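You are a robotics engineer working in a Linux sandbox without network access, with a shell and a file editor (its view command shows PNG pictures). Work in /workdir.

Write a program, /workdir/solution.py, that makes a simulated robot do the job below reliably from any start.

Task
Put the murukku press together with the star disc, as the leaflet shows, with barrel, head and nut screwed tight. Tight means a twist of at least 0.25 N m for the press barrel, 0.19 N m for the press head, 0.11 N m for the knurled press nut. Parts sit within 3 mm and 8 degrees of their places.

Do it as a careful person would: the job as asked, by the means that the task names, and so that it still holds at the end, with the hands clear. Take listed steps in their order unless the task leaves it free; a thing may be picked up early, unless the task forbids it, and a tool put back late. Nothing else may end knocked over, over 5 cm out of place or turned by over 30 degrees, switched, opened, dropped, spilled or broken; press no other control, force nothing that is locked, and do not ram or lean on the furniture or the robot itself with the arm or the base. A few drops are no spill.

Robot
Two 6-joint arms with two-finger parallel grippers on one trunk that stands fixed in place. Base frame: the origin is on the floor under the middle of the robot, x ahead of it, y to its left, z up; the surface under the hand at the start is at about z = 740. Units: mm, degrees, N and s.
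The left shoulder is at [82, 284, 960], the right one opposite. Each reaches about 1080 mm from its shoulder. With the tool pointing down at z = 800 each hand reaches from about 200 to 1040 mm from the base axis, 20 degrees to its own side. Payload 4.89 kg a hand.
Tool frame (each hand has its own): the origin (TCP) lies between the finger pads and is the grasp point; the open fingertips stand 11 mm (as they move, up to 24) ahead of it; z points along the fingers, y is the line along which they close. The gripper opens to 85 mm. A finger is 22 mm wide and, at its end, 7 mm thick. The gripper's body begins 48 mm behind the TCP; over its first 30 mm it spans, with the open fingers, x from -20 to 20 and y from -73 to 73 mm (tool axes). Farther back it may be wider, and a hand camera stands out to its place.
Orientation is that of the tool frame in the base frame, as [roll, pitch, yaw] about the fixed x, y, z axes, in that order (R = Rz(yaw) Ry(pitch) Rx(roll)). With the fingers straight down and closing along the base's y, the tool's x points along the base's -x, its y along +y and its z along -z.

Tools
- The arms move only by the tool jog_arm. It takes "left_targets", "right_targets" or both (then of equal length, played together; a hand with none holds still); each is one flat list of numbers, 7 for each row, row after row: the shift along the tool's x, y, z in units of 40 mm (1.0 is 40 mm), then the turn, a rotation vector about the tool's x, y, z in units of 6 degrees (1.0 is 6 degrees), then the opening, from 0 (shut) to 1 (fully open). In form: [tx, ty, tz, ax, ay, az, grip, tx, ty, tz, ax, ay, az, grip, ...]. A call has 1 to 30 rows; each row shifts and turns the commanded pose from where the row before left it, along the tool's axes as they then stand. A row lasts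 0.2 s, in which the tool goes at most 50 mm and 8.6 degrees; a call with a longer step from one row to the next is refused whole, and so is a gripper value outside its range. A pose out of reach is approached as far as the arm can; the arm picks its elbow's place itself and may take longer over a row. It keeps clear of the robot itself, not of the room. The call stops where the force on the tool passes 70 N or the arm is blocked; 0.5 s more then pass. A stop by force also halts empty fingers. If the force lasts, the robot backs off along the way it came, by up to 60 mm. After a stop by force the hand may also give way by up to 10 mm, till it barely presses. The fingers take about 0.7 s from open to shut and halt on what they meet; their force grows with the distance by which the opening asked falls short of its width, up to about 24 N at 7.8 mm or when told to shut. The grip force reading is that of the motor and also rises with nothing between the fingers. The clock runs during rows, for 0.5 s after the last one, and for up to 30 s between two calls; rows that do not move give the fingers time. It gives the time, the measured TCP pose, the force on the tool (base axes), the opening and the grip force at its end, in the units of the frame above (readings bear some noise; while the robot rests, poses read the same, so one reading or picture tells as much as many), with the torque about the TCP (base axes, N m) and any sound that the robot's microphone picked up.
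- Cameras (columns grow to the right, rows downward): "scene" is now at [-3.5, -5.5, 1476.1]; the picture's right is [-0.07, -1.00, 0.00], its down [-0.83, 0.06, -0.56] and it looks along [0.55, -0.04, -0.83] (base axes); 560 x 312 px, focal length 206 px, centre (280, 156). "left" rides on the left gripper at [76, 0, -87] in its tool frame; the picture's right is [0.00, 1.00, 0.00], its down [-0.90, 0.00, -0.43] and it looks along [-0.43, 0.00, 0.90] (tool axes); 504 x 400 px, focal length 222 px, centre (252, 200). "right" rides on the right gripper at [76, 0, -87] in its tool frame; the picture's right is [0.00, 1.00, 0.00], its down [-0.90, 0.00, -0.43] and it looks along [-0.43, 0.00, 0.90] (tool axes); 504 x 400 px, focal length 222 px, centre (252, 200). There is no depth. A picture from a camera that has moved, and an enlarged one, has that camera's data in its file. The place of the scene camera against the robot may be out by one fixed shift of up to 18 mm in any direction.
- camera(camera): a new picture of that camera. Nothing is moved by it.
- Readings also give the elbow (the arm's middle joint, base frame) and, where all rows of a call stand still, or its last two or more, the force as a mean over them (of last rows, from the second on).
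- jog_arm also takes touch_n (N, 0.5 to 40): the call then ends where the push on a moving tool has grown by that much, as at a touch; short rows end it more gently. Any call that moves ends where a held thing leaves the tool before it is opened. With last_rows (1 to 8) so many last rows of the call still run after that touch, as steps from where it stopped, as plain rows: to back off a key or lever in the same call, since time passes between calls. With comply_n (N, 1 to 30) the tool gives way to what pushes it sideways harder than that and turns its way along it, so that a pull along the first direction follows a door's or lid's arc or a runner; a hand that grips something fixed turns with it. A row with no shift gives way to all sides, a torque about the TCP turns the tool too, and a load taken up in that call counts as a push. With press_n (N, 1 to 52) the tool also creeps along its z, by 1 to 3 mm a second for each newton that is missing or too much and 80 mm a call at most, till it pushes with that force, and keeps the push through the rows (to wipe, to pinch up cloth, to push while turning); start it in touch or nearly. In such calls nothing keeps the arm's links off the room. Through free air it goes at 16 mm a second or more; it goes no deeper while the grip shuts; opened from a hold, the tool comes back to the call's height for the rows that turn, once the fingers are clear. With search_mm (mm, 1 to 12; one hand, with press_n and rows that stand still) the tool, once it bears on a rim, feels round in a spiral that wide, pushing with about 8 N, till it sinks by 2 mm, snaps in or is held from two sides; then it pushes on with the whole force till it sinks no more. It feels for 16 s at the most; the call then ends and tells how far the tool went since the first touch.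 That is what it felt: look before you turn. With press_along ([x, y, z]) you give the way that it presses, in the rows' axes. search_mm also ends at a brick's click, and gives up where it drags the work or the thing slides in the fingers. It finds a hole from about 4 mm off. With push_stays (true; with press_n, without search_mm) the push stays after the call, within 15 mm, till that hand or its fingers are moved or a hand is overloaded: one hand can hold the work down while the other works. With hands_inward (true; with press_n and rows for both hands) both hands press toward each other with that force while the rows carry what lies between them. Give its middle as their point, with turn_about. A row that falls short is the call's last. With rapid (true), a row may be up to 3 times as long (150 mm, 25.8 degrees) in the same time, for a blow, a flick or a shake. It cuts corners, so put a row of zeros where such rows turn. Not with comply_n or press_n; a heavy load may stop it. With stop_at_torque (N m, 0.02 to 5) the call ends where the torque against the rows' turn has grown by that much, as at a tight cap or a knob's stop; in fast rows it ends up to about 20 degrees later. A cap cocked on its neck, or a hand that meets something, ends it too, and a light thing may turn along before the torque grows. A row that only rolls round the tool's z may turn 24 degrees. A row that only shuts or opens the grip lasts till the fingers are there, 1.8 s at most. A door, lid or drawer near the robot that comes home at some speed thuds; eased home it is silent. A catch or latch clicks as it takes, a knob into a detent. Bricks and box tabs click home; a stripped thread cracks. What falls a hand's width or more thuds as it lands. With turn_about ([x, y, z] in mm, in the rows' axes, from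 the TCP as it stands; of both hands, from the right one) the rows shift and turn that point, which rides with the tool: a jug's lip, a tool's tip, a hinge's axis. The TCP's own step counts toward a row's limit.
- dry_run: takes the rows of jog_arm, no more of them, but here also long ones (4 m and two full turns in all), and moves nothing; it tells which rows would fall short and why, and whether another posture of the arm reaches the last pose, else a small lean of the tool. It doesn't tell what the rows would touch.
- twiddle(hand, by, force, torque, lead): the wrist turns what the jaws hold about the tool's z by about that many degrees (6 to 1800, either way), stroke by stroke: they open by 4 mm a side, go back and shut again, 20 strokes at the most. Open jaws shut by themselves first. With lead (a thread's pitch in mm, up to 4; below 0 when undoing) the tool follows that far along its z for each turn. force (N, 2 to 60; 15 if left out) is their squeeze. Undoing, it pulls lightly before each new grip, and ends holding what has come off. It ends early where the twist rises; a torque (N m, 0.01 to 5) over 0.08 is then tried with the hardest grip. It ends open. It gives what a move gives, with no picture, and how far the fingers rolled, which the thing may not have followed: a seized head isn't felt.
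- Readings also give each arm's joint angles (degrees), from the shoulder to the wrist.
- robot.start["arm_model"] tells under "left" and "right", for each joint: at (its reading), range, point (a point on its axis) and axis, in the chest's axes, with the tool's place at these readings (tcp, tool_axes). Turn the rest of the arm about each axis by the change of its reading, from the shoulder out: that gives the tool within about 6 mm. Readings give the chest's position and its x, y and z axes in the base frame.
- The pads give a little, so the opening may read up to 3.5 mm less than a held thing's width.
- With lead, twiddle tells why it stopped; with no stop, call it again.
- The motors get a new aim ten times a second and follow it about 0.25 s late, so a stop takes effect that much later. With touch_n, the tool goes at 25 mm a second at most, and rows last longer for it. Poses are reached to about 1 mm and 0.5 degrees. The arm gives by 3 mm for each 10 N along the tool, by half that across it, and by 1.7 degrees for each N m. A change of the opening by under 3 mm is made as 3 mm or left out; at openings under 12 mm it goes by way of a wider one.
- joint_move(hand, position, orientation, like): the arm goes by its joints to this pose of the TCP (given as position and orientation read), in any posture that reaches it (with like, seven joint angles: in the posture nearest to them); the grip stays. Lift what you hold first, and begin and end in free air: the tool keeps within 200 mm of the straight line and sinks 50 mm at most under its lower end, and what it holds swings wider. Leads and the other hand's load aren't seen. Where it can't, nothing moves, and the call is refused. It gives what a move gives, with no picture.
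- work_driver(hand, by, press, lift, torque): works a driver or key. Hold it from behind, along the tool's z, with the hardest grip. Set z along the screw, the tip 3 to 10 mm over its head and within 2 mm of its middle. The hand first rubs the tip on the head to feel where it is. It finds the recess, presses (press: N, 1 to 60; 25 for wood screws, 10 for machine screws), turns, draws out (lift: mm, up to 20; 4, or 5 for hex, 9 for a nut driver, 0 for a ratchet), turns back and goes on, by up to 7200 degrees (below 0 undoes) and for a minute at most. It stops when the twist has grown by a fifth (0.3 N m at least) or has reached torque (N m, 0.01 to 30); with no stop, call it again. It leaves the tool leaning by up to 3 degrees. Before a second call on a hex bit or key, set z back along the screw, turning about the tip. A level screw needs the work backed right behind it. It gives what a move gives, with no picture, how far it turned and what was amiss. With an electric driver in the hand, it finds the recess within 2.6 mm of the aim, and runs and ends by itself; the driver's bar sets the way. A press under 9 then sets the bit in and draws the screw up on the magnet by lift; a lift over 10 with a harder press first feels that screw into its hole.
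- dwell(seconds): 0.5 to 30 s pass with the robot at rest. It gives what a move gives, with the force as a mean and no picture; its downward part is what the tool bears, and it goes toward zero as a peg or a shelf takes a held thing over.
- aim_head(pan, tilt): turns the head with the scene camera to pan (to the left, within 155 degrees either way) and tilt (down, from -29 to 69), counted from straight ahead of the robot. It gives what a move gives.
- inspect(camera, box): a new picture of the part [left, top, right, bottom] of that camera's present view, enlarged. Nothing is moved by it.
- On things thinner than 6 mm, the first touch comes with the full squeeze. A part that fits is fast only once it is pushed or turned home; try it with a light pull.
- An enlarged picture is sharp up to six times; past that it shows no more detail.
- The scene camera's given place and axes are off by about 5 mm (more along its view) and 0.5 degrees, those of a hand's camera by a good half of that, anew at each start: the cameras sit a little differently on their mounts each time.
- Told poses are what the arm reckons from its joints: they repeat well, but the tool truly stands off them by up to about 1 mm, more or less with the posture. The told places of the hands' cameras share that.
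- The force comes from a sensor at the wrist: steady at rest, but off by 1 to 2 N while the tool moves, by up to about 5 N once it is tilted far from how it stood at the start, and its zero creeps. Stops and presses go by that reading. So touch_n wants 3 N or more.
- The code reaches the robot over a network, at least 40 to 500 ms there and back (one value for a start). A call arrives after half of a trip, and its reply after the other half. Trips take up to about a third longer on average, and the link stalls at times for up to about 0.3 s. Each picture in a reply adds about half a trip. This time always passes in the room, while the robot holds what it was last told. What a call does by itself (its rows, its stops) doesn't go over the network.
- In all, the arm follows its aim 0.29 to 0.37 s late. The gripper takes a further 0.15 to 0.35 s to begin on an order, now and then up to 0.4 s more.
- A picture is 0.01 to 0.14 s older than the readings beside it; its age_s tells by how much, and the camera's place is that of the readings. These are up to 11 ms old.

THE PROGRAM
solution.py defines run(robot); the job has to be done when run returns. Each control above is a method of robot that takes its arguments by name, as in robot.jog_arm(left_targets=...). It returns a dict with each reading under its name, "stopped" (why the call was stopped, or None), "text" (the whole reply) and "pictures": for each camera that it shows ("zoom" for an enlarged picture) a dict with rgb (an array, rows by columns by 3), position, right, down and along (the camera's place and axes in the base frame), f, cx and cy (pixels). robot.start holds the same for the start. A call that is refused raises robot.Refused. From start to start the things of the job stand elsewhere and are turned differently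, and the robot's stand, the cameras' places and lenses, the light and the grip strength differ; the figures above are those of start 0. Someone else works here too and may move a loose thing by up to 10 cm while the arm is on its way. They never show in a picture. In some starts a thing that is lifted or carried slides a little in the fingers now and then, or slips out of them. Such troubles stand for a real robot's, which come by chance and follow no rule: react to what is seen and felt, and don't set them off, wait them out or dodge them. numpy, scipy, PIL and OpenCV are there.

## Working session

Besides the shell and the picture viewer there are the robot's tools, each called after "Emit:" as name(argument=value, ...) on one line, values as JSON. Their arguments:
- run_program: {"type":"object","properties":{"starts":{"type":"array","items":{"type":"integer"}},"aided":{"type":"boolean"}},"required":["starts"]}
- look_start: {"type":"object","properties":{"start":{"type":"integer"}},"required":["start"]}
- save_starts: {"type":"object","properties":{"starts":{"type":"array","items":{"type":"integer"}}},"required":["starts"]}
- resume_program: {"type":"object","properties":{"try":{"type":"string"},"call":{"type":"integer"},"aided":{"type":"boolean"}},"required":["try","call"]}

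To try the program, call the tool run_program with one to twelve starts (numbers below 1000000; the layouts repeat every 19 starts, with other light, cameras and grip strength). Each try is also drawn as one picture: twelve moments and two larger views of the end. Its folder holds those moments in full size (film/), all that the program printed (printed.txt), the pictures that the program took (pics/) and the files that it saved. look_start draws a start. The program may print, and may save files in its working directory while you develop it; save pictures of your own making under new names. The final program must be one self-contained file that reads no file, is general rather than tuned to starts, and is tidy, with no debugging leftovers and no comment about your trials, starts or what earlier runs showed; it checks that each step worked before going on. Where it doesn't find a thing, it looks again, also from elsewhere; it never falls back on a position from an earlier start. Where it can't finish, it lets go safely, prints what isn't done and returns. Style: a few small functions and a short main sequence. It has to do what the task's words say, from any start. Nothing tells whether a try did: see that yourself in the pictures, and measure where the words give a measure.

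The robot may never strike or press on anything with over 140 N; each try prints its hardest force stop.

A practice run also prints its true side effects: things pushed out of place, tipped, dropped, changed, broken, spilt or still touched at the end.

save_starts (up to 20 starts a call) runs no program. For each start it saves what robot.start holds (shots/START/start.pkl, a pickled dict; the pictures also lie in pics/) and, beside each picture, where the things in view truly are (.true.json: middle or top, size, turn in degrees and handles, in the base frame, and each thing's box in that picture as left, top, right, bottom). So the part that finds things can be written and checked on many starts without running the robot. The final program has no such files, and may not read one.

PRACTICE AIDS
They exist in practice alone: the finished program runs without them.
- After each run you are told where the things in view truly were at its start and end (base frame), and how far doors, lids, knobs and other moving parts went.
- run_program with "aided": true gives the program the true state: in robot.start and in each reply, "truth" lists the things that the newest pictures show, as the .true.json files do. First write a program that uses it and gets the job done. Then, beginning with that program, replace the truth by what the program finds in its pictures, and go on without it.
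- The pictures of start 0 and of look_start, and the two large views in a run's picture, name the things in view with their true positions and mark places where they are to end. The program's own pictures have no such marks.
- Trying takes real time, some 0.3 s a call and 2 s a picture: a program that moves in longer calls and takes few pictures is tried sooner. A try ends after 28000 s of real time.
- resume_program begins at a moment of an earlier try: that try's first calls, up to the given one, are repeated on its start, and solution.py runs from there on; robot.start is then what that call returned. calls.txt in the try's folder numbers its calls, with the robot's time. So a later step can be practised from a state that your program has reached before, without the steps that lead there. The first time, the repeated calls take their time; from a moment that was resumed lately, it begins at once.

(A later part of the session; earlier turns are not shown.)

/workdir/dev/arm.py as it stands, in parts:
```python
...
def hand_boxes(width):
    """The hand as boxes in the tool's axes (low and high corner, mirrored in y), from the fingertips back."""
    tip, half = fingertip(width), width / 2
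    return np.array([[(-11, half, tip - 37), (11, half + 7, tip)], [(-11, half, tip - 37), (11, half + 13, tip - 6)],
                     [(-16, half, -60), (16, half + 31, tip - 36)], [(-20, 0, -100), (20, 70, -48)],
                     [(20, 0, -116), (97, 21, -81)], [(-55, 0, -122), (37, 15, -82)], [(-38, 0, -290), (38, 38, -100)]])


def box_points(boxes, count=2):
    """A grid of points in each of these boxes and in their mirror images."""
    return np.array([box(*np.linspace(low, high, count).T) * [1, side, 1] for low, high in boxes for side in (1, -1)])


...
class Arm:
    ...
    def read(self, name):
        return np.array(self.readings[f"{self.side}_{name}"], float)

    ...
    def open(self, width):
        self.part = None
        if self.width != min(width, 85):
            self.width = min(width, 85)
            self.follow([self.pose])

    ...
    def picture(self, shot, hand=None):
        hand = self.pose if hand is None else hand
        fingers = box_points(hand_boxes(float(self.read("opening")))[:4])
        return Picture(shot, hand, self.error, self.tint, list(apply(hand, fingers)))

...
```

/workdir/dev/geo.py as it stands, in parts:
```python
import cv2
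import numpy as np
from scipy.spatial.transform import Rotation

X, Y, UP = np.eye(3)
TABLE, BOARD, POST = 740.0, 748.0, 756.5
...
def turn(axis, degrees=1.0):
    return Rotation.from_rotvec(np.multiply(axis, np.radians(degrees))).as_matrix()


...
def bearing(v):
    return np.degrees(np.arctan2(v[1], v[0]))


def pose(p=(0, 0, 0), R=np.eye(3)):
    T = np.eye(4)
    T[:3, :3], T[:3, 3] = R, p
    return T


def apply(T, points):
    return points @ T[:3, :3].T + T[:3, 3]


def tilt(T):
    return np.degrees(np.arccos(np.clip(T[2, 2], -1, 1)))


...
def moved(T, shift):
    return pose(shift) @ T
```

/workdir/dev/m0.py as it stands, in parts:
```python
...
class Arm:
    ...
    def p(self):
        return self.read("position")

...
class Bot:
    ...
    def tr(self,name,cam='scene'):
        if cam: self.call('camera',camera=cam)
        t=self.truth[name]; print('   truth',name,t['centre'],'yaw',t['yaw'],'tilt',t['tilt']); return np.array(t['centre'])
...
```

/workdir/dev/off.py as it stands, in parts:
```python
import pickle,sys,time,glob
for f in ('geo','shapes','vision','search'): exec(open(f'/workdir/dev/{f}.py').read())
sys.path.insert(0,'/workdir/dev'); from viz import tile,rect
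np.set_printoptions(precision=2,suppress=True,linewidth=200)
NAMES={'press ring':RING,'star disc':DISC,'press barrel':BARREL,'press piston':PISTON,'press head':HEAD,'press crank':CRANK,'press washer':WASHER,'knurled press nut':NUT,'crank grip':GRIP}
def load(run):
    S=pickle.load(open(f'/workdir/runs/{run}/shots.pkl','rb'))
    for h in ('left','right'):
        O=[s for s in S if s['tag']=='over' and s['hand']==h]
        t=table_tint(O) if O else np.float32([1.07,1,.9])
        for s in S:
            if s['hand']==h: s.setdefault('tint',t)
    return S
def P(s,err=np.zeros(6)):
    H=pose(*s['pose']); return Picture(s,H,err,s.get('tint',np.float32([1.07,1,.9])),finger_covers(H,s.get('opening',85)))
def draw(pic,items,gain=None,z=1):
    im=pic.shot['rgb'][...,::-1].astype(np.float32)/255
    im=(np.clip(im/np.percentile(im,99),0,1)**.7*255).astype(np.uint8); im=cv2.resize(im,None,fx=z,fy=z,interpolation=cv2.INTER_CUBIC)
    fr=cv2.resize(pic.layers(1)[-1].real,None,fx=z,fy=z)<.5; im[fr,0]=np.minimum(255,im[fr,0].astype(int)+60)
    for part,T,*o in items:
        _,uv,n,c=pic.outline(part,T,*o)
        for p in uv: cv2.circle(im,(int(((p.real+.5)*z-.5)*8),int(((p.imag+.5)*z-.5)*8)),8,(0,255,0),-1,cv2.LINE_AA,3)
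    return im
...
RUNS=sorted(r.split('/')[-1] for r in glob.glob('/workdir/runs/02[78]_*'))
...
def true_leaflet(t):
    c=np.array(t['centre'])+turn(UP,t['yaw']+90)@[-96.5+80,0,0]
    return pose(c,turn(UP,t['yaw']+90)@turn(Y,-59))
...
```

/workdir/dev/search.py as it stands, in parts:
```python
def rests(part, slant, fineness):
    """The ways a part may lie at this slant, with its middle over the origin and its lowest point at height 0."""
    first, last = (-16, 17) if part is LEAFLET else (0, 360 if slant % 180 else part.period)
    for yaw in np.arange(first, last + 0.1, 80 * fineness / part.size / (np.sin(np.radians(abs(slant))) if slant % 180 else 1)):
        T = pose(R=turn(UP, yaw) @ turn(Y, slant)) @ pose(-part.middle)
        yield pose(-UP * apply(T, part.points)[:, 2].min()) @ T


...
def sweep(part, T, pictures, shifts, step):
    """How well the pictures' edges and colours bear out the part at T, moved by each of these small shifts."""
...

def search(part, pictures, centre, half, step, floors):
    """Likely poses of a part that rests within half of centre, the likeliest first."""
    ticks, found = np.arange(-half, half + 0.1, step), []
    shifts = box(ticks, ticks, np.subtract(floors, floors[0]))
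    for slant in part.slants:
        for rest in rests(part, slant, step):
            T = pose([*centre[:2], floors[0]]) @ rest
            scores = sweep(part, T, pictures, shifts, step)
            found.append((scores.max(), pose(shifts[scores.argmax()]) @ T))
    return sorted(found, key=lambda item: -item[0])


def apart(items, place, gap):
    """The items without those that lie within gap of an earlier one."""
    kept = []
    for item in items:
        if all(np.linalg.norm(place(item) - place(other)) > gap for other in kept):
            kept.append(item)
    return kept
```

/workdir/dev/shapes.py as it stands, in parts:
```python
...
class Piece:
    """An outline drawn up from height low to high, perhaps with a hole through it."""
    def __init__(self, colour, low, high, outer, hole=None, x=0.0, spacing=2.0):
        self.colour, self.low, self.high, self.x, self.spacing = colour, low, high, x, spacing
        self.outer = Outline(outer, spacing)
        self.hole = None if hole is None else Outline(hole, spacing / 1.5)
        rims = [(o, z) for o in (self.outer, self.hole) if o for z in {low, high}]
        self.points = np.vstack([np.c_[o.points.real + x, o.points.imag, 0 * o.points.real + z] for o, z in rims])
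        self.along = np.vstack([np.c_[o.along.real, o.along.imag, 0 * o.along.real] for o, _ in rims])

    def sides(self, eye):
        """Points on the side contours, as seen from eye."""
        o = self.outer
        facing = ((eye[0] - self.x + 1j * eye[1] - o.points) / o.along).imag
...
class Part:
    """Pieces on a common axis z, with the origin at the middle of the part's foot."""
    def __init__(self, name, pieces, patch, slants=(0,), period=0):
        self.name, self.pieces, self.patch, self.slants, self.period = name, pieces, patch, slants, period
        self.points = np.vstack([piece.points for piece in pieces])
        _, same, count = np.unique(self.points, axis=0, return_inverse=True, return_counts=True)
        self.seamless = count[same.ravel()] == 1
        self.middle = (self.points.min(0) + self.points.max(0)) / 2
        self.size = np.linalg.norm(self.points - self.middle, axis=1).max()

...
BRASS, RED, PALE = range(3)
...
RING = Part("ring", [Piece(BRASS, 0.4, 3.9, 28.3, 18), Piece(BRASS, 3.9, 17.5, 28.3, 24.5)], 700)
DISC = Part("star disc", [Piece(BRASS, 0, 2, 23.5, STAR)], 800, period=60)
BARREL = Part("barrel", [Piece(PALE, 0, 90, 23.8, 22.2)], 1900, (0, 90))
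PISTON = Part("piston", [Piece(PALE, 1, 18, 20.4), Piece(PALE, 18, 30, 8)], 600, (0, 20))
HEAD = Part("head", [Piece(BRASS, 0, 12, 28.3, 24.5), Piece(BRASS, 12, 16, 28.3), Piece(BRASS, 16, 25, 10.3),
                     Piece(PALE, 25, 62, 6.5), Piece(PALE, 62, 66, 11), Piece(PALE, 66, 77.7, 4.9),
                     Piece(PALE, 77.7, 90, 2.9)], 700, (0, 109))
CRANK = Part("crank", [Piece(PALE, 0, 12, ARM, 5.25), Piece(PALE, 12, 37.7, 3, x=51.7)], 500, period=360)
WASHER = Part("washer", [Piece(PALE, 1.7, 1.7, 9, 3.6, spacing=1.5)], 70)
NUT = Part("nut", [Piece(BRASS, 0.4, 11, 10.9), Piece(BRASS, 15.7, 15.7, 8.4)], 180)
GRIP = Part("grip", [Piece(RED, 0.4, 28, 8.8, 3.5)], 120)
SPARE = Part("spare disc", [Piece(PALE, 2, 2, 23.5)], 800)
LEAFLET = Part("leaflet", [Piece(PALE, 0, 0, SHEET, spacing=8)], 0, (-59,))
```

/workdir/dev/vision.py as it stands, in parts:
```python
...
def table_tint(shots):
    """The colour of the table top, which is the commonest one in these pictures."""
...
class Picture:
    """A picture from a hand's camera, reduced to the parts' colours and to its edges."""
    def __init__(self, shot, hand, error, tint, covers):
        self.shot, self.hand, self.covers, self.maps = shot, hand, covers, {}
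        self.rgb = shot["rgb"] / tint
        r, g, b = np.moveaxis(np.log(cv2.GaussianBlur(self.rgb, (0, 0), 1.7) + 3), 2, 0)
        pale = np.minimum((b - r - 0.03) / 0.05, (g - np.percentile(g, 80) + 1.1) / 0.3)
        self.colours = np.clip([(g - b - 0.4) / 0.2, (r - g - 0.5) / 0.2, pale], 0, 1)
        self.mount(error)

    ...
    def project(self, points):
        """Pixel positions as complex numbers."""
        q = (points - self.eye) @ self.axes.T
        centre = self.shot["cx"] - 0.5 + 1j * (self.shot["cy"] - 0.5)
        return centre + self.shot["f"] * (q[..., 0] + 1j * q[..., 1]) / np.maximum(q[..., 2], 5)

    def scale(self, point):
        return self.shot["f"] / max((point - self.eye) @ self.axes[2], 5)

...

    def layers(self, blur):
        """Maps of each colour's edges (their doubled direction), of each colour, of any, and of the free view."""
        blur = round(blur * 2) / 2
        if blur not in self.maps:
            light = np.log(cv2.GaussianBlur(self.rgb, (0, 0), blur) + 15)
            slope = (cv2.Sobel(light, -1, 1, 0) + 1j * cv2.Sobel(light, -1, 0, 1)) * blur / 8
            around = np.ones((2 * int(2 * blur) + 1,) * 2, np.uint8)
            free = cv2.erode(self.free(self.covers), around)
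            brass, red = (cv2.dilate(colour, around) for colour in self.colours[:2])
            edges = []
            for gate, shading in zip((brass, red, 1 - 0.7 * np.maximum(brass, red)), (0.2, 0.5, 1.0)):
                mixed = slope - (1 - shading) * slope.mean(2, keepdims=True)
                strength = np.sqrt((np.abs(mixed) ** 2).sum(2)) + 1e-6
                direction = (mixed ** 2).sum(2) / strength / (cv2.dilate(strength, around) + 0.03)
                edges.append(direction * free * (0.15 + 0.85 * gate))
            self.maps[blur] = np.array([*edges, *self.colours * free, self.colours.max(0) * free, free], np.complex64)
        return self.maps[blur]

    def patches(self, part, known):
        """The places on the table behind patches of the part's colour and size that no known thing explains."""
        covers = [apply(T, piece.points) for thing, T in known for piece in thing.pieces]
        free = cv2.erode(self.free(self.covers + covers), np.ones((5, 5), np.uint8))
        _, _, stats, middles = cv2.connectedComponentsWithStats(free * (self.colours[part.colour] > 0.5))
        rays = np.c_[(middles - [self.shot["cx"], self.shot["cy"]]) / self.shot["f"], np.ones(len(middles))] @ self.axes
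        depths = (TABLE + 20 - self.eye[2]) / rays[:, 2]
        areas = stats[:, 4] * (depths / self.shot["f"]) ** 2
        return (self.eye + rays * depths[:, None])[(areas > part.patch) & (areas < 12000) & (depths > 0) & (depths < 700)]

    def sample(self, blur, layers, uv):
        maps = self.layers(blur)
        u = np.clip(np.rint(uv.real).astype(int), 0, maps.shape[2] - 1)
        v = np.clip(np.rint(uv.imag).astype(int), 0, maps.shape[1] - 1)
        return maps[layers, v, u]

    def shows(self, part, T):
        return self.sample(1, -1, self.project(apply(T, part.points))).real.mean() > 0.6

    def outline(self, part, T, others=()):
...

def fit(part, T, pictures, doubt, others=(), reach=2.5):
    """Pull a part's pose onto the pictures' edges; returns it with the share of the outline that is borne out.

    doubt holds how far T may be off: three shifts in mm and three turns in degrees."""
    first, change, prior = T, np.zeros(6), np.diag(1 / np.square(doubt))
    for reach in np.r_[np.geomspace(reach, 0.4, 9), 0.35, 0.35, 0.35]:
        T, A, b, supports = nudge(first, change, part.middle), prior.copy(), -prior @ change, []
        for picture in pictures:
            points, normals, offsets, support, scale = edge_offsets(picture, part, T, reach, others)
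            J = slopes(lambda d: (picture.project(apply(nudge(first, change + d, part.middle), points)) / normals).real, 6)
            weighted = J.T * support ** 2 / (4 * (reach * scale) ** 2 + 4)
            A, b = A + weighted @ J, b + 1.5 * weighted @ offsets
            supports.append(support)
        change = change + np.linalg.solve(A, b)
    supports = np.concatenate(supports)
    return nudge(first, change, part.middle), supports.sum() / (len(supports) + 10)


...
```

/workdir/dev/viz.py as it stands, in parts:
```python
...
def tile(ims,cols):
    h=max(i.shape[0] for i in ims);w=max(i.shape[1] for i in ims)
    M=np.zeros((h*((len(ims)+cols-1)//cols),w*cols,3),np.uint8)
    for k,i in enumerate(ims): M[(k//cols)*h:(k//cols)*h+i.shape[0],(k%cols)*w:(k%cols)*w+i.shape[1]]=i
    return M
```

```bash
cd /workdir; python - <<'E'
import re
def sub(f,a,b):
    s=open(f).read(); assert s.count(a)==1,(f,a,s.count(a)); open(f,'w').write(s.replace(a,b))
sub('dev/geo.py','import cv2\n','from functools import lru_cache\n\nimport cv2\n')
sub('dev/shapes.py','''        self.along = np.vstack([np.c_[o.along.real, o.along.imag, 0 * o.along.real] for o, _ in rims])
''','''        self.along = np.vstack([np.c_[o.along.real, o.along.imag, 0 * o.along.real] for o, _ in rims])
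        face = np.outer(np.arange(1, 0.3, -22 / self.outer.size), self.outer.points[::4]).ravel() + x
        levels = np.linspace(low, high, int(np.ceil((high - low) / 10)) + 1)
        self.cloud = np.array([[p.real, p.imag, z] for p in face for z in levels])
''')
sub('dev/shapes.py','''        self.points = np.vstack([piece.points for piece in pieces])
''','''        self.colour, self.cloud = pieces[0].colour, np.vstack([piece.cloud for piece in pieces])
        self.points = np.vstack([piece.points for piece in pieces])
''')
sub('dev/shapes.py','''SPARE = Part("spare disc", [Piece(PALE, 2, 2, 23.5)], 800)''','''SPARES = [Part("spare disc", [Piece(PALE, 2, 2, 23.5)], 800) for _ in range(2)]''')
s=open('dev/vision.py').read()
a=s.index('    def layers(self, blur):'); b=s.index('    def patches(')
s=s[:a]+'''    @lru_cache(10)
    def layers(self, blur):
        """Maps of each colour's edges (their doubled direction), of each colour, of any, and of the free view."""
        light = np.log(cv2.GaussianBlur(self.rgb, (0, 0), blur) + 15)
        slope = (cv2.Sobel(light, -1, 1, 0) + 1j * cv2.Sobel(light, -1, 0, 1)) * (blur / 8)
        around = np.ones((2 * int(2 * blur) + 1,) * 2, np.uint8)
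        free = cv2.erode(self.free(self.covers), around)
        brass, red = (cv2.dilate(colour, around) for colour in self.colours[:2])
        common, power = slope.sum(2) / 3, (slope.real ** 2 + slope.imag ** 2).sum(2)
        square, edges = (slope ** 2).sum(2), []
        for gate, shading in zip((brass, red, 1 - 0.7 * np.maximum(brass, red)), (0.2, 0.5, 1.0)):
            shade = 3 * (1 - shading ** 2) * common ** 2
            strength = np.sqrt(np.abs(power - np.abs(shade))) + 1e-6
            edges.append((square - shade) * (free * (0.15 + 0.85 * gate) / strength / (cv2.dilate(strength, around) + 0.03)))
        return np.array([*edges, *self.colours * free, self.colours.max(0) * free, free], np.complex64)

'''+s[b:]
s=s.replace("self.shot, self.hand, self.covers, self.maps = shot, hand, covers, {}","self.shot, self.hand, self.covers = shot, hand, covers")
s=s.replace("maps = self.layers(blur)","maps = self.layers(min(1, 1.5, 2.2, 3.2, key=lambda level: abs(level - blur)))")
s=s.replace('''def fit(part, T, pictures, doubt, others=(), reach=2.5):''','''def fit(part, T, pictures, doubt, others=(), reach=2.5, axes=np.eye(3)):''')
s=s.replace('''    doubt holds how far T may be off: three shifts in mm and three turns in degrees."""
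    first, change, prior = T, np.zeros(6), np.diag(1 / np.square(doubt))
''','''    doubt holds how far T may be off: shifts along the axes in mm and turns about them in degrees."""
    scaled = np.kron(np.eye(2), axes) / doubt
    first, change, prior = T, np.zeros(6), scaled @ scaled.T
''')
open('dev/vision.py','w').write(s)
sub('dev/off.py',"('geo','shapes','vision','search')","('geo','shapes','vision','search','arm')")
sub('dev/off.py',"finger_covers(H,s.get('opening',85))","list(apply(H,box_points(hand_boxes(s.get('opening',85))[:4])))")
E
cat >> dev/search.py <<'E'


def merit(part, T, pictures):
    return sweep(part, T, pictures, np.zeros((1, 3)), 1)[0]


def upright(part, T):
    """The same pose, but a round part turned about its axis so that its y is level."""
    if part.period:
        return T
    return pose(T[:3, 3], turn(UP, bearing(T[:3, 2])) @ turn(Y, tilt(T)))


def finds(part, pictures, known):
    """The poses that a part may have behind the patches which no known thing explains, with their merits."""
    spots = [(spot, picture) for picture in pictures for spot in picture.patches(part, known)]
    spots.sort(key=lambda item: np.linalg.norm(item[0] - item[1].eye))
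    for spot, _ in apart(spots, lambda item: item[0], 0.3 * part.size + 5):
        seeing = [picture for other, picture in spots if np.linalg.norm(other - spot) < 25 + part.size]
        seeing = apart(seeing, lambda picture: picture.eye, 10)[:2]
        floor = POST if part in (DISC, WASHER, *SPARES) else (TABLE + BOARD) / 2
        score, T = search(part, seeing[:1], spot, 0.7 * part.size + 8, np.clip(part.size / 10, 1.5, 5), [floor])[0]
        if score > 0.08:
            T, _ = fit(part, T, seeing, [4, 4, 4, 5, 5, 5], reach=3)
            yield merit(part, T, [picture for picture in pictures if picture.shows(part, T)]), T
E
cat > /tmp/o.py <<'E'
exec(open('/workdir/dev/off.py').read())
N2={v:k for k,v in NAMES.items()}
for r in RUNS[3:]:
    S=load(r); O=[s for s in S if s['tag']=='over']; tr=dict(S[-1]['truth']); tr.update(O[-1]['truth'])
    L=true_leaflet(tr['murukku press leaflet']); t0=time.time()
    G=[[P(s) for s in O if s['hand']==h] for h in ('left','right')]
    known=[(LEAFLET,L)]; line=''
    for part in (RING,DISC,HEAD,BARREL,PISTON,*SPARES,CRANK,NUT,GRIP,WASHER):
        F=sorted([f for g in G for f in finds(part,g,known)],key=lambda f:-f[0])
        cs=np.array([tr[n]['centre'] for n in ([N2[part]] if part in N2 else ['ribbon disc','sieve disc'])])
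        d=np.array([np.linalg.norm(apply(f[1],part.middle)-cs,axis=1).min() for f in F]); sc=np.array([f[0] for f in F])
        good=sc[d<16].max() if (d<16).any() else 0; bad=sc[d>30].max() if (d>30).any() else 0
        line+=' %s %02.0f/%02.0f%s'%(part.name[:2],good*100,bad*100,'!' if bad>good*.8 or not F else '')
        if bad>good*.8: line+='(%d,%d)'%tuple(apply(F[np.where(d>30)[0][0]][1],part.middle)[:2])
        if F: known.append((part,F[0][1]))
    print(r[9:],'%.0fs'%(time.time()-t0),line,flush=True)
print(Picture.layers.cache_info())
E
export OMP_NUM_THREADS=1 OPENBLAS_NUM_THREADS=1; python /tmp/o.py
```

```text
19 8s  ri 64/09 st 52/09 he 20/00 ba 45/21 pi 87/36 sp 92/24 sp 62/24 cr 54/25 nu 39/00 gr 48/00 wa 43/00
20 9s  ri 67/00 st 33/16 he 41/00 ba 00/22!(782,605) pi 80/38 sp 92/18 sp 87/18 cr 70/17 nu 41/00 gr 55/00 wa 61/00
22 8s  ri 59/15 st 46/09 he 26/13 ba 55/25 pi 63/32 sp 97/20 sp 90/20 cr 42/17 nu 25/00 gr 64/13 wa 57/00
26 9s  ri 58/20 st 38/13 he 34/00 ba 39/22 pi 63/33 sp 90/15 sp 83/15 cr 47/24 nu 31/00 gr 40/09 wa 51/00
28 7s  ri 69/12 st 38/07 he 00/17!(482,208) ba 00/28!(318,83) pi 49/30 sp 70/21 sp 00/21!(513,127) cr 44/20 nu 54/00 gr 60/00 wa 59/00
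30 8s  ri 59/17 st 34/14 he 44/00 ba 36/26 pi 61/32 sp 87/15 sp 61/15 cr 38/37!(835,636) nu 59/00 gr 56/11 wa 64/10
31 8s  ri 63/07 st 30/03 he 00/00 ba 42/24 pi 59/28 sp 84/18 sp 65/18 cr 44/17 nu 28/11 gr 42/00 wa 19/08
32 9s  ri 66/14 st 35/16 he 44/00 ba 26/27!(258,-139) pi 51/39 sp 82/33 sp 78/33 cr 72/21 nu 36/00 gr 62/00 wa 46/00
33 7s  ri 68/13 st 51/15 he 44/00 ba 00/30!(576,369) pi 66/23 sp 86/18 sp 00/18!(810,329) cr 64/18 nu 58/00 gr 52/00 wa 51/06
35 5s  ri 64/17 st 43/16 he 40/00 ba 47/15 pi 58/23 sp 86/14 sp 46/14 cr 58/15 nu 42/00 gr 60/11 wa 72/00
CacheInfo(hits=105190, misses=928, maxsize=10, currsize=10)
```

```bash
cd /workdir; cat > /tmp/v.py <<'E'
exec(open('/workdir/dev/off.py').read())
ims=[]
for r in ['028_start20','028_start28','028_start31','028_start33']:
    S=load(r); O=[s for s in S if s['tag']=='over' and s['hand']=='left']
    for s in O:
        p=P(s); im=draw(p,[])
        m=p.colours
        for k,c in ((0,(0,255,255)),(2,(255,0,255))):
            cs,_=cv2.findContours((m[k]>.5).astype(np.uint8),cv2.RETR_LIST,cv2.CHAIN_APPROX_NONE); cv2.drawContours(im,cs,-1,c,1)
        ims.append(cv2.resize(im,None,fx=.8,fy=.8))
cv2.imwrite('/tmp/a.png',tile(ims,4))
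E
python /tmp/v.py
```

```text
(no output)
```

View /tmp/a.png

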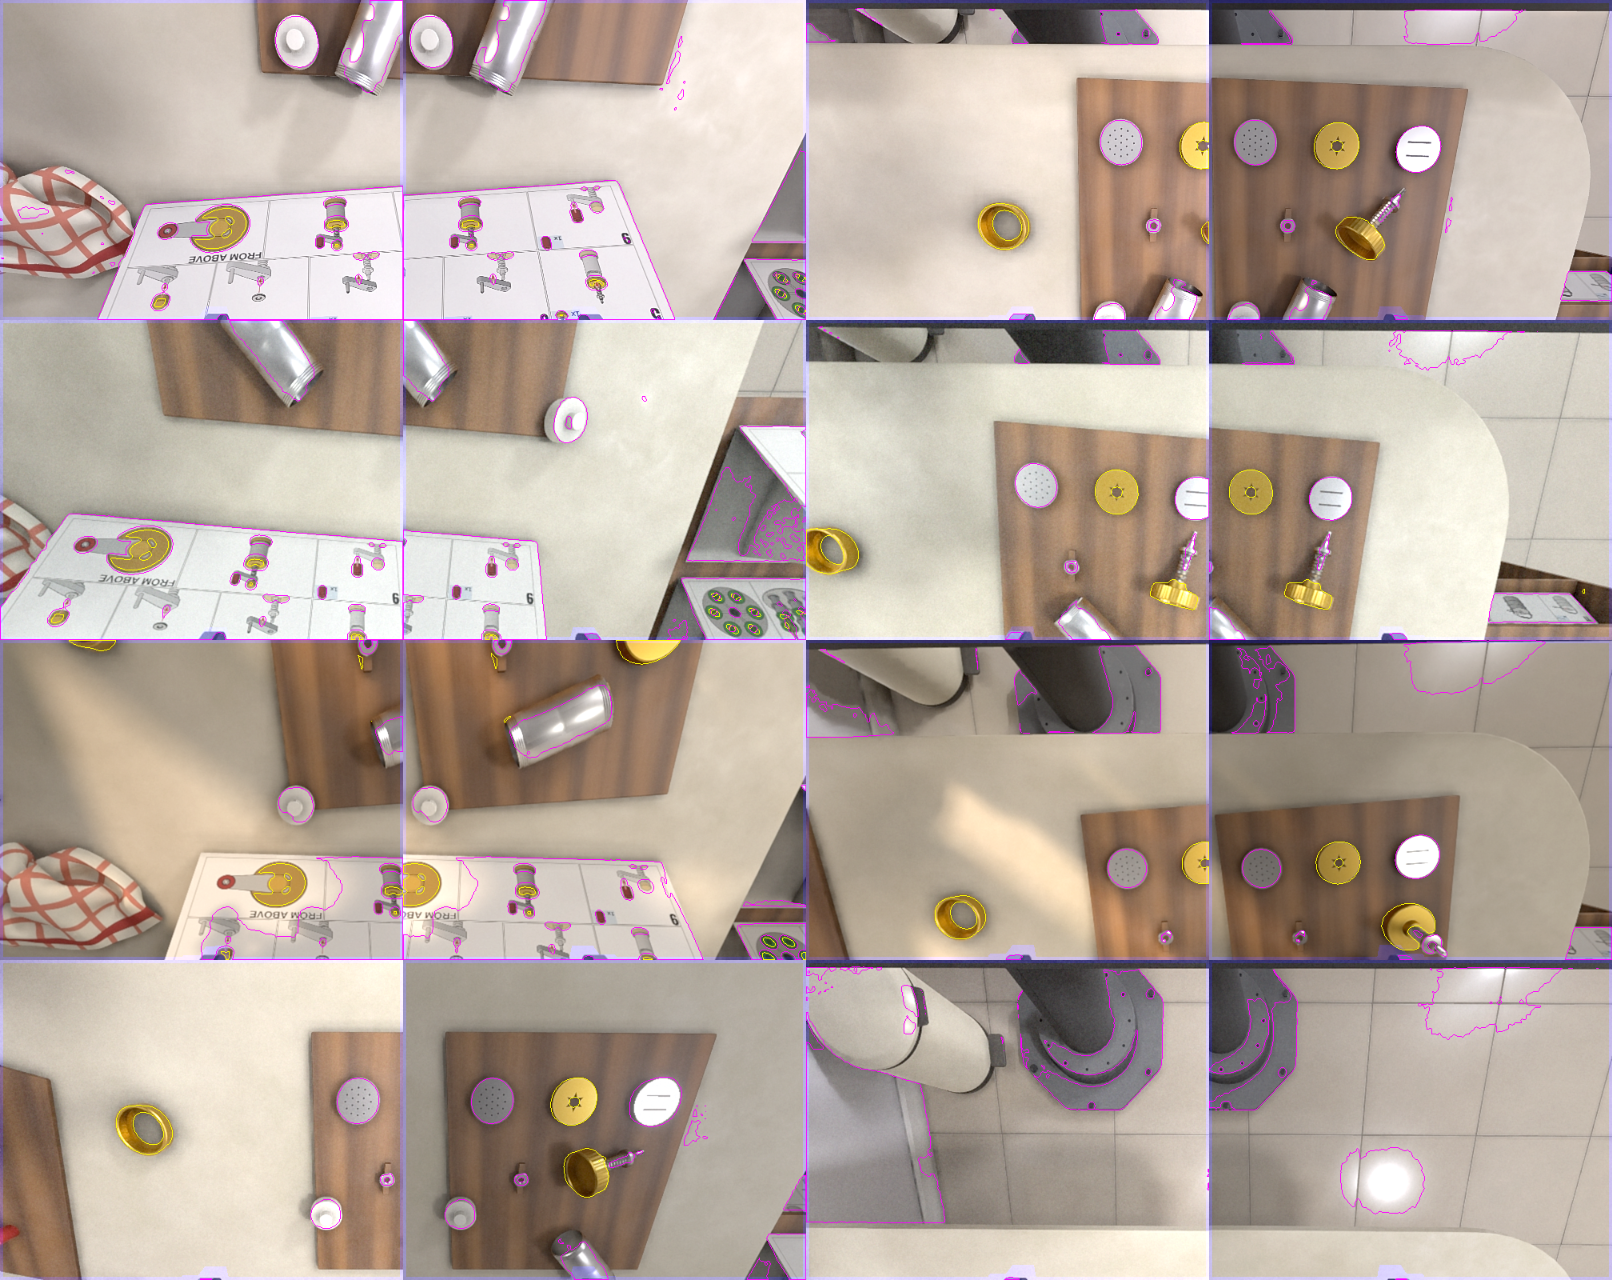

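```bash
cd /workdir; ls shots | tr '\n' ' '; ls shots/3 shots/3/pics; python - <<'E'
import cv2,glob,numpy as np,sys
sys.path.insert(0,'dev'); from viz import tile
ims=[]
for k in range(19):
    f=glob.glob(f'shots/{k}/pics/*scene.png')
    if f:
        im=cv2.imread(f[0])[40:240,130:430]; im=cv2.resize(im,None,fx=1.1,fy=1.1); cv2.putText(im,str(k),(3,15),0,.5,(0,255,0)); ims.append(im)
cv2.imwrite('/tmp/a.png',tile(ims,5))
E
```

```text
0 1 10 11 12 13 14 15 16 17 18 2 3 4 5 6 7 8 9 shots/3:
pics
start.pkl

shots/3/pics:
000_left.json
000_left.png
000_left.true.json
000_right.json
000_right.png
000_right.true.json
000_scene.json
000_scene.png
000_scene.true.json
```

View /tmp/a.png

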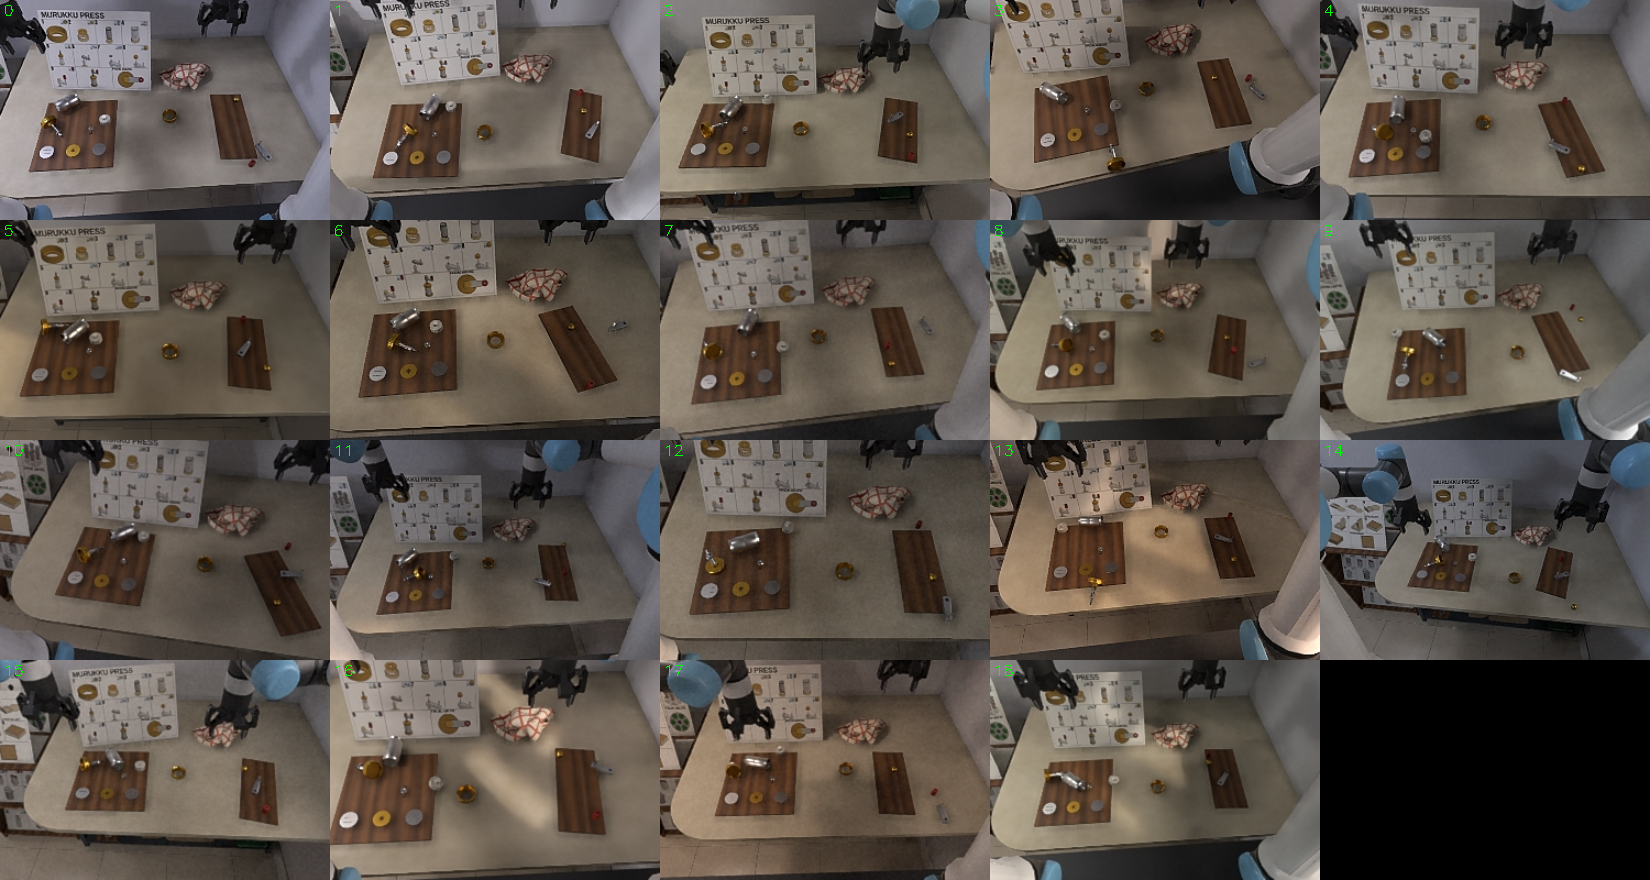

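```bash
cd /workdir; cat > /tmp/v.py <<'E'
exec(open('/workdir/dev/off.py').read())
ims=[]
def vis(p):
    r,g,b=np.moveaxis(np.log(cv2.GaussianBlur(p.rgb,(0,0),1.7)+3),2,0)
    d=np.clip((b-r+.3)/.6*255,0,255).astype(np.uint8)
    return [cv2.resize(x,None,fx=.65,fy=.65) for x in (draw(p,[]),cv2.applyColorMap(d,cv2.COLORMAP_TURBO))]
for k in (13,16,5):
    st=pickle.load(open(f'shots/{k}/start.pkl','rb'))
    for h in ('left','right'):
        s=dict(st['pictures'][h]); s['pose']=(np.array(st[h+'_position']),Rotation.from_euler('xyz',st[h+'_orientation'],True).as_matrix()); s['tint']=table_tint([s])
        ims+=vis(P(s))
S=load('028_start31')
for s in [s for s in S if s['tag'] in('press piston','press barrel')]: ims+=vis(P(s))
cv2.imwrite('/tmp/a.png',tile(ims,4))
E
python /tmp/v.py
```

```text
(no output)
```

View /tmp/a.png

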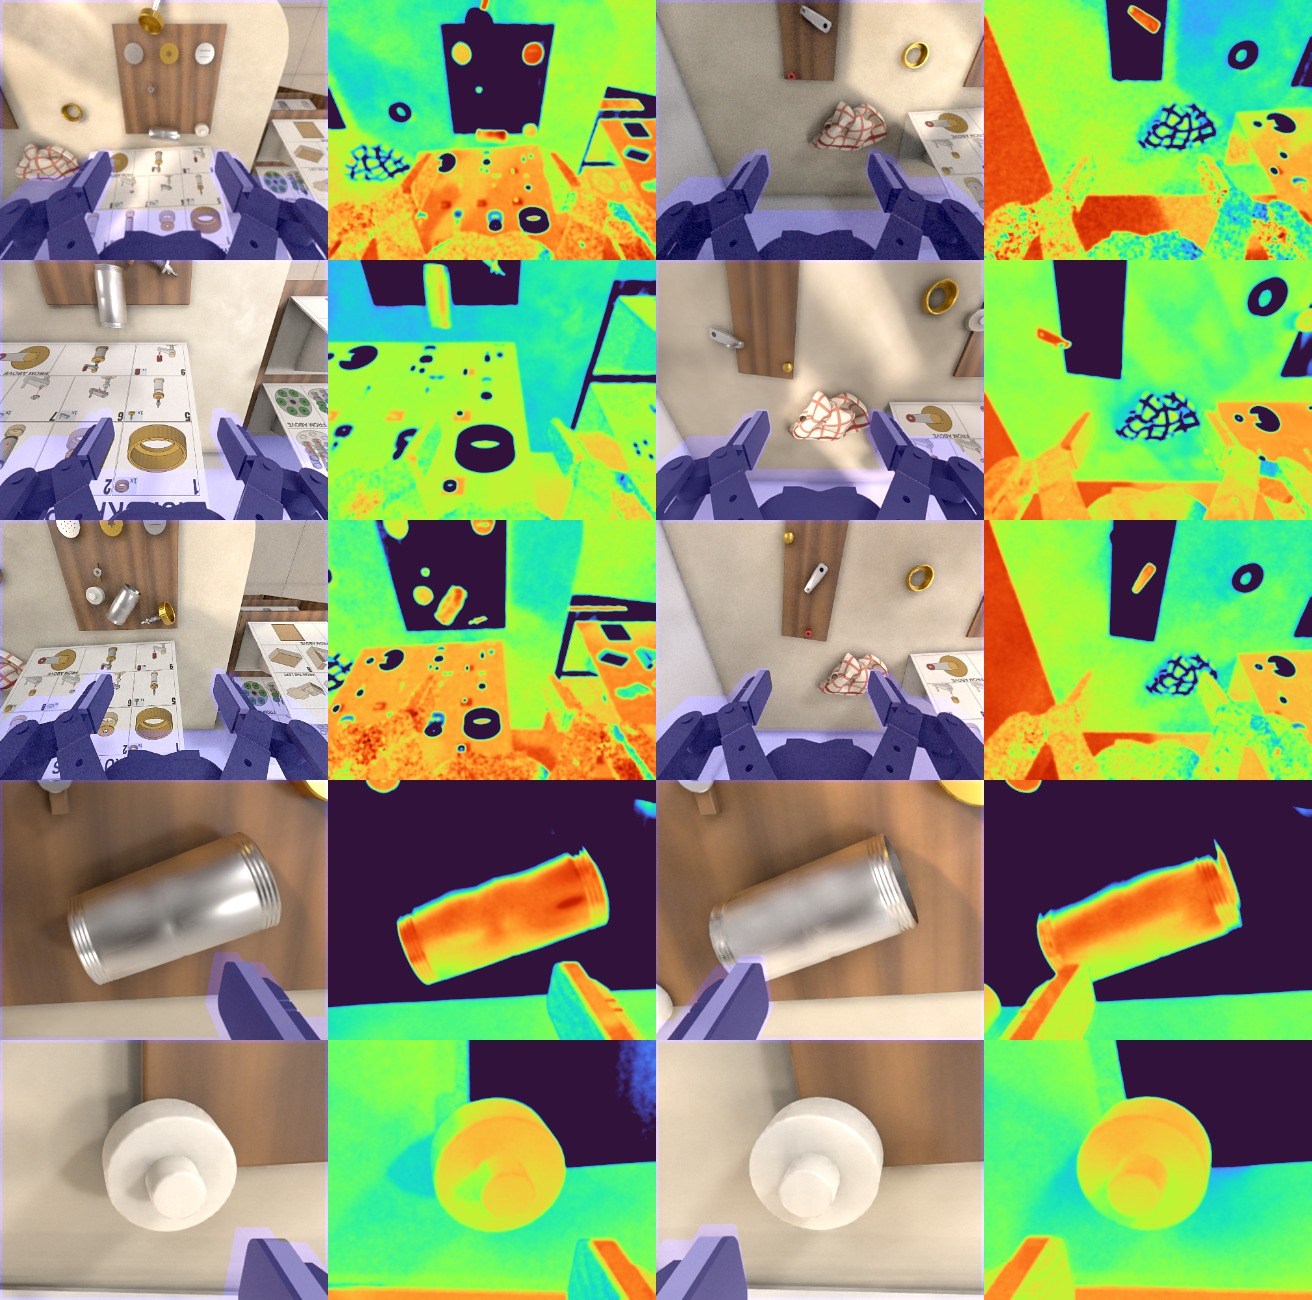

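```bash
cd /workdir; cat > dev/sub.py <<'E'
def sub(f,a,b):
    f='/workdir/dev/'+f+'.py'; s=open(f).read(); assert s.count(a)==1,(f,a,s.count(a)); open(f,'w').write(s.replace(a,b))
def between(f,a,b,new):
    f='/workdir/dev/'+f+'.py'; s=open(f).read(); i=s.index(a); j=s.index(b,i+1) if b else len(s); open(f,'w').write(s[:i]+new+s[j:])
E
python - <<'E'
exec(open('dev/sub.py').read())
sub('geo','from scipy.spatial','from scipy.ndimage import percentile_filter\nfrom scipy.spatial')
sub('vision','''        pale = np.minimum((b - r - 0.03) / 0.05,''','''        shrink = np.clip((shot["position"][2] - TABLE) / shot["f"] / 8, 0.02, 0.12)
        ground = percentile_filter(cv2.resize(b - r, None, fx=shrink, fy=shrink, interpolation=cv2.INTER_AREA), 70, 15)
        blue = b - r - cv2.resize(np.clip(ground, -0.1, 0), r.shape[::-1])
        pale = np.minimum((blue - 0.03) / 0.05,''')
sub('vision','''    def shows(self, part, T):
        return self.sample(1, -1, self.project(apply(T, part.points))).real.mean() > 0.6
''','''    def shows(self, points):
        """The share of these points that lie in the free view."""
        return self.sample(1, -1, self.project(points)).real.mean()
''')
between('search','def finds(',None,'''def finds(part, pictures, known):
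    """The poses that a part may have behind the patches which no known thing explains, with their merits."""
    spots = [spot for picture in pictures for spot in picture.patches(part, known)]
    for spot in apart(spots, lambda spot: spot, 0.3 * part.size + 5):
        room = spot + part.size * box(*[np.linspace(-1, 1, 5)] * 2, [0])
        seeing = sorted(pictures, key=lambda picture: -picture.shows(room) - 0.2 * picture.scale(spot))
        seeing = [picture for picture in apart(seeing, lambda picture: picture.eye, 10)[:2] if picture.shows(room) > 0.4]
        floor = POST if part in (DISC, WASHER, *SPARES) else (TABLE + BOARD) / 2
        score, T = search(part, seeing, spot, 0.7 * part.size + 8, np.clip(part.size / 10, 1.5, 5), [floor])[0]
        if score > 0.08:
            T, _ = fit(part, T, seeing, [4, 4, 4, 5, 5, 5], reach=3)
            yield merit(part, T, seeing), T
''')
E
export OMP_NUM_THREADS=1 OPENBLAS_NUM_THREADS=1; python /tmp/o.py
```

```text
19 7s  ri 64/09 st 52/09 he 23/00 ba 46/22 pi 88/32 sp 91/24 sp 50/24 cr 54/25 nu 39/00 gr 48/00 wa 42/00
20 9s  ri 67/12 st 50/16 he 42/00 ba 33/22 pi 80/39 sp 88/20 sp 80/20 cr 70/26 nu 41/00 gr 55/00 wa 56/11
22 9s  ri 66/16 st 45/09 he 28/13 ba 55/27 pi 70/31 sp 87/21 sp 84/21 cr 41/17 nu 25/00 gr 64/13 wa 62/00
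26 10s  ri 58/20 st 40/13 he 34/00 ba 47/28 pi 66/33 sp 78/20 sp 74/20 cr 45/24 nu 32/00 gr 42/09 wa 48/02
28 7s  ri 71/13 st 38/07 he 00/17!(482,208) ba 30/29!(320,83) pi 49/28 sp 84/13 sp 77/13 cr 44/16 nu 54/00 gr 60/00 wa 53/00
30 8s  ri 59/17 st 34/14 he 46/00 ba 36/32!(251,163) pi 64/31 sp 80/15 sp 59/15 cr 60/37 nu 59/00 gr 56/11 wa 55/10
31 8s  ri 63/15 st 35/11 he 44/00 ba 44/28 pi 73/28 sp 85/17 sp 60/17 cr 46/17 nu 25/00 gr 42/00 wa 09/10!(732,-255)
32 11s  ri 66/14 st 36/16 he 47/07 ba 27/33!(255,164) pi 51/34 sp 85/33 sp 81/33 cr 68/35 nu 36/11 gr 62/20 wa 56/08
33 8s  ri 68/12 st 51/15 he 45/00 ba 43/28 pi 52/20 sp 77/16 sp 40/16 cr 75/20 nu 63/00 gr 52/00 wa 33/06
35 7s  ri 64/17 st 43/21 he 42/00 ba 48/20 pi 60/24 sp 76/20 sp 39/20 cr 57/26 nu 43/00 gr 59/11 wa 50/11
CacheInfo(hits=119038, misses=944, maxsize=10, currsize=10)
```

```bash
cd /workdir; python - <<'E'
exec(open('dev/sub.py').read())
between('search','def search(','def apart(','''def search(part, pictures, centre, half, step, floors, others=()):
    """The likeliest pose of a part that rests within half of centre, with its merit."""
    ticks, found = np.arange(-half, half + 0.1, step), []
    shifts = box(ticks, ticks, floors)
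    for slant in part.slants:
        for rest in rests(part, slant, step):
            T = moved(rest, [*centre[:2], floors[0]])
            scores = sweep(part, T, pictures, shifts - UP * floors[0], step)
            found.append((scores.max(), moved(T, shifts[scores.argmax()] - UP * floors[0])))
    found = [T for score, T in sorted(found, key=lambda item: -item[0])[:25] if score > 0.08]
    fits = [fit(part, T, pictures, [4, 4, 4, 5, 5, 5], others, 3)[0]
            for T in apart(found, lambda T: apply(T, part.points[0] * [0.0, 0, 1] + part.size * UP), 8)[:3]]
    return max([(0, None)] + [(merit(part, T, pictures), T) for T in fits], key=lambda item: item[0])


''')
between('search','        score, T = search(part, seeing',None,'''        score, T = search(part, seeing, spot, 0.7 * part.size + 8, np.clip(part.size / 10, 1.5, 5), [floor])
        if score > 0.1:
            yield score * (0.4 + 0.3 * len(seeing)), T
''')
sub('search',"lambda T: apply(T, part.points[0] * [0.0, 0, 1] + part.size * UP), 8)","lambda T: apply(T, part.size * (X if part is CRANK else UP)), 8)")
E
export OMP_NUM_THREADS=1 OPENBLAS_NUM_THREADS=1; python /tmp/o.py
cat > /tmp/v.py <<'E'
exec(open('/workdir/dev/off.py').read())
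ims=[]
S=load('028_start28'); O=[P(s) for s in S if s['tag']=='over' and s['hand']=='left']
print(S[3]['truth']['press head'],[ (s['tag'],s['truth']['press head']['centre']) for s in S if 'press head' in s['truth']][:14:2])
for p in O: print(p.patches(HEAD,[]))
F=list(finds(HEAD,O,[])); print([(round(f[0],2),apply(f[1],HEAD.middle)) for f in F])
ims+=[draw(p,[(HEAD,f[1]) for f in F]) for p in O[2:]]
S=load('028_start31'); O=[P(s) for s in S if s['tag']=='over' and s['hand']=='left']
c=np.array(S[5]['truth']['press washer']['centre']); print(c)
for p in O: 
    q=p.patches(WASHER,[]); print(q[np.linalg.norm(q-c,axis=1)<30])
F=[f for f in finds(WASHER,O,[]) if np.linalg.norm(f[1][:3,3]-c)<30]; print([(round(f[0],2),f[1][:3,3]) for f in F])
for p in O[1::2]:
    uv=p.project(c); u,v=int(uv.real),int(uv.imag); 
    im=np.hstack([draw(p,[])[max(0,v-30):v+30,u-30:u+30],np.uint8(p.colours[:,max(0,v-30):v+30,u-30:u+30].transpose(1,2,0)*255)]); ims.append(cv2.resize(im,None,fx=4,fy=4))
cv2.imwrite('/tmp/a.png',tile(ims,2))
E
python /tmp/v.py
```

```text
19 8s  ri 45/00 st 36/00 he 16/00 ba 32/17 pi 62/23 sp 64/16 sp 35/16 cr 38/18 nu 27/00 gr 33/00 wa 42/00
20 10s  ri 47/08 st 35/11 he 33/00 ba 37/20 pi 56/27 sp 61/14 sp 56/14 cr 49/18 nu 28/00 gr 39/00 wa 39/08
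22 10s  ri 56/11 st 31/00 he 20/09 ba 39/29 pi 49/23 sp 61/14 sp 59/14 cr 29/13 nu 17/00 gr 45/09 wa 43/00
26 11s  ri 58/14 st 28/09 he 31/00 ba 33/22 pi 46/23 sp 55/18 sp 52/18 cr 45/17 nu 22/00 gr 29/00 wa 34/00
28 8s  ri 50/09 st 27/00 he 25/00 ba 30/22 pi 34/20 sp 59/09 sp 54/09 cr 31/14 nu 38/00 gr 42/00 wa 37/00
30 9s  ri 41/12 st 24/10 he 32/00 ba 25/23!(251,163) pi 45/22 sp 56/10 sp 41/10 cr 60/26 nu 42/00 gr 39/08 wa 39/07
31 9s  ri 44/10 st 25/11 he 44/00 ba 31/20 pi 51/19 sp 59/12 sp 42/12 cr 36/16 nu 18/00 gr 30/00 wa 00/07!(732,-255)
32 11s  ri 46/10 st 25/11 he 33/00 ba 21/27!(255,164) pi 36/24 sp 59/23 sp 56/23 cr 48/24 nu 25/08 gr 43/14 wa 39/00
33 8s  ri 48/08 st 36/11 he 32/00 ba 30/20 pi 48/15 sp 54/11 sp 28/11 cr 53/14 nu 57/00 gr 36/00 wa 23/00
35 7s  ri 45/12 st 30/21 he 42/00 ba 34/14 pi 42/17 sp 53/20 sp 27/20 cr 57/18 nu 30/00 gr 41/08 wa 35/08
CacheInfo(hits=138904, misses=944, maxsize=10, currsize=10)
{'name': 'press head', 'centre': [411.0, 220.0, 765.0], 'size': [57.0, 57.0, 90.0], 'yaw': 161.0, 'tilt': 109, 'foot_top_z': [723.0, 807.0]} [('full', [411.0, 220.0, 765.0]), ('over', [411.0, 220.0, 765.0]), ('over', [411.0, 220.0, 765.0]), ('full', [411.0, 220.0, 765.0]), ('over', [411.0, 220.0, 765.0]), ('over', [411.0, 220.0, 765.0]), ('star disc', [411.0, 220.0, 765.0])]
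[[698.4  -72.87 760.  ]]
[]
[[ 325.72  142.02  760.  ]
 [ 392.74 -195.71  760.  ]
 [ 446.    210.24  760.  ]]
[[325.79 142.08 760.  ]
 [446.02 210.3  760.  ]]
[(np.float64(0.15), array([324.98, 137.67, 787.83])), (np.float64(0.23), array([ 394.8 , -229.82,  762.68])), (np.float64(0.25), array([411.38, 219.9 , 765.33]))]
[479. 198. 757.]
[[480.02 200.74 760.  ]]
[[480.04 200.65 760.  ]]
[[477.18 201.01 760.  ]]
[[476.8 201.  760. ]]
[]
```

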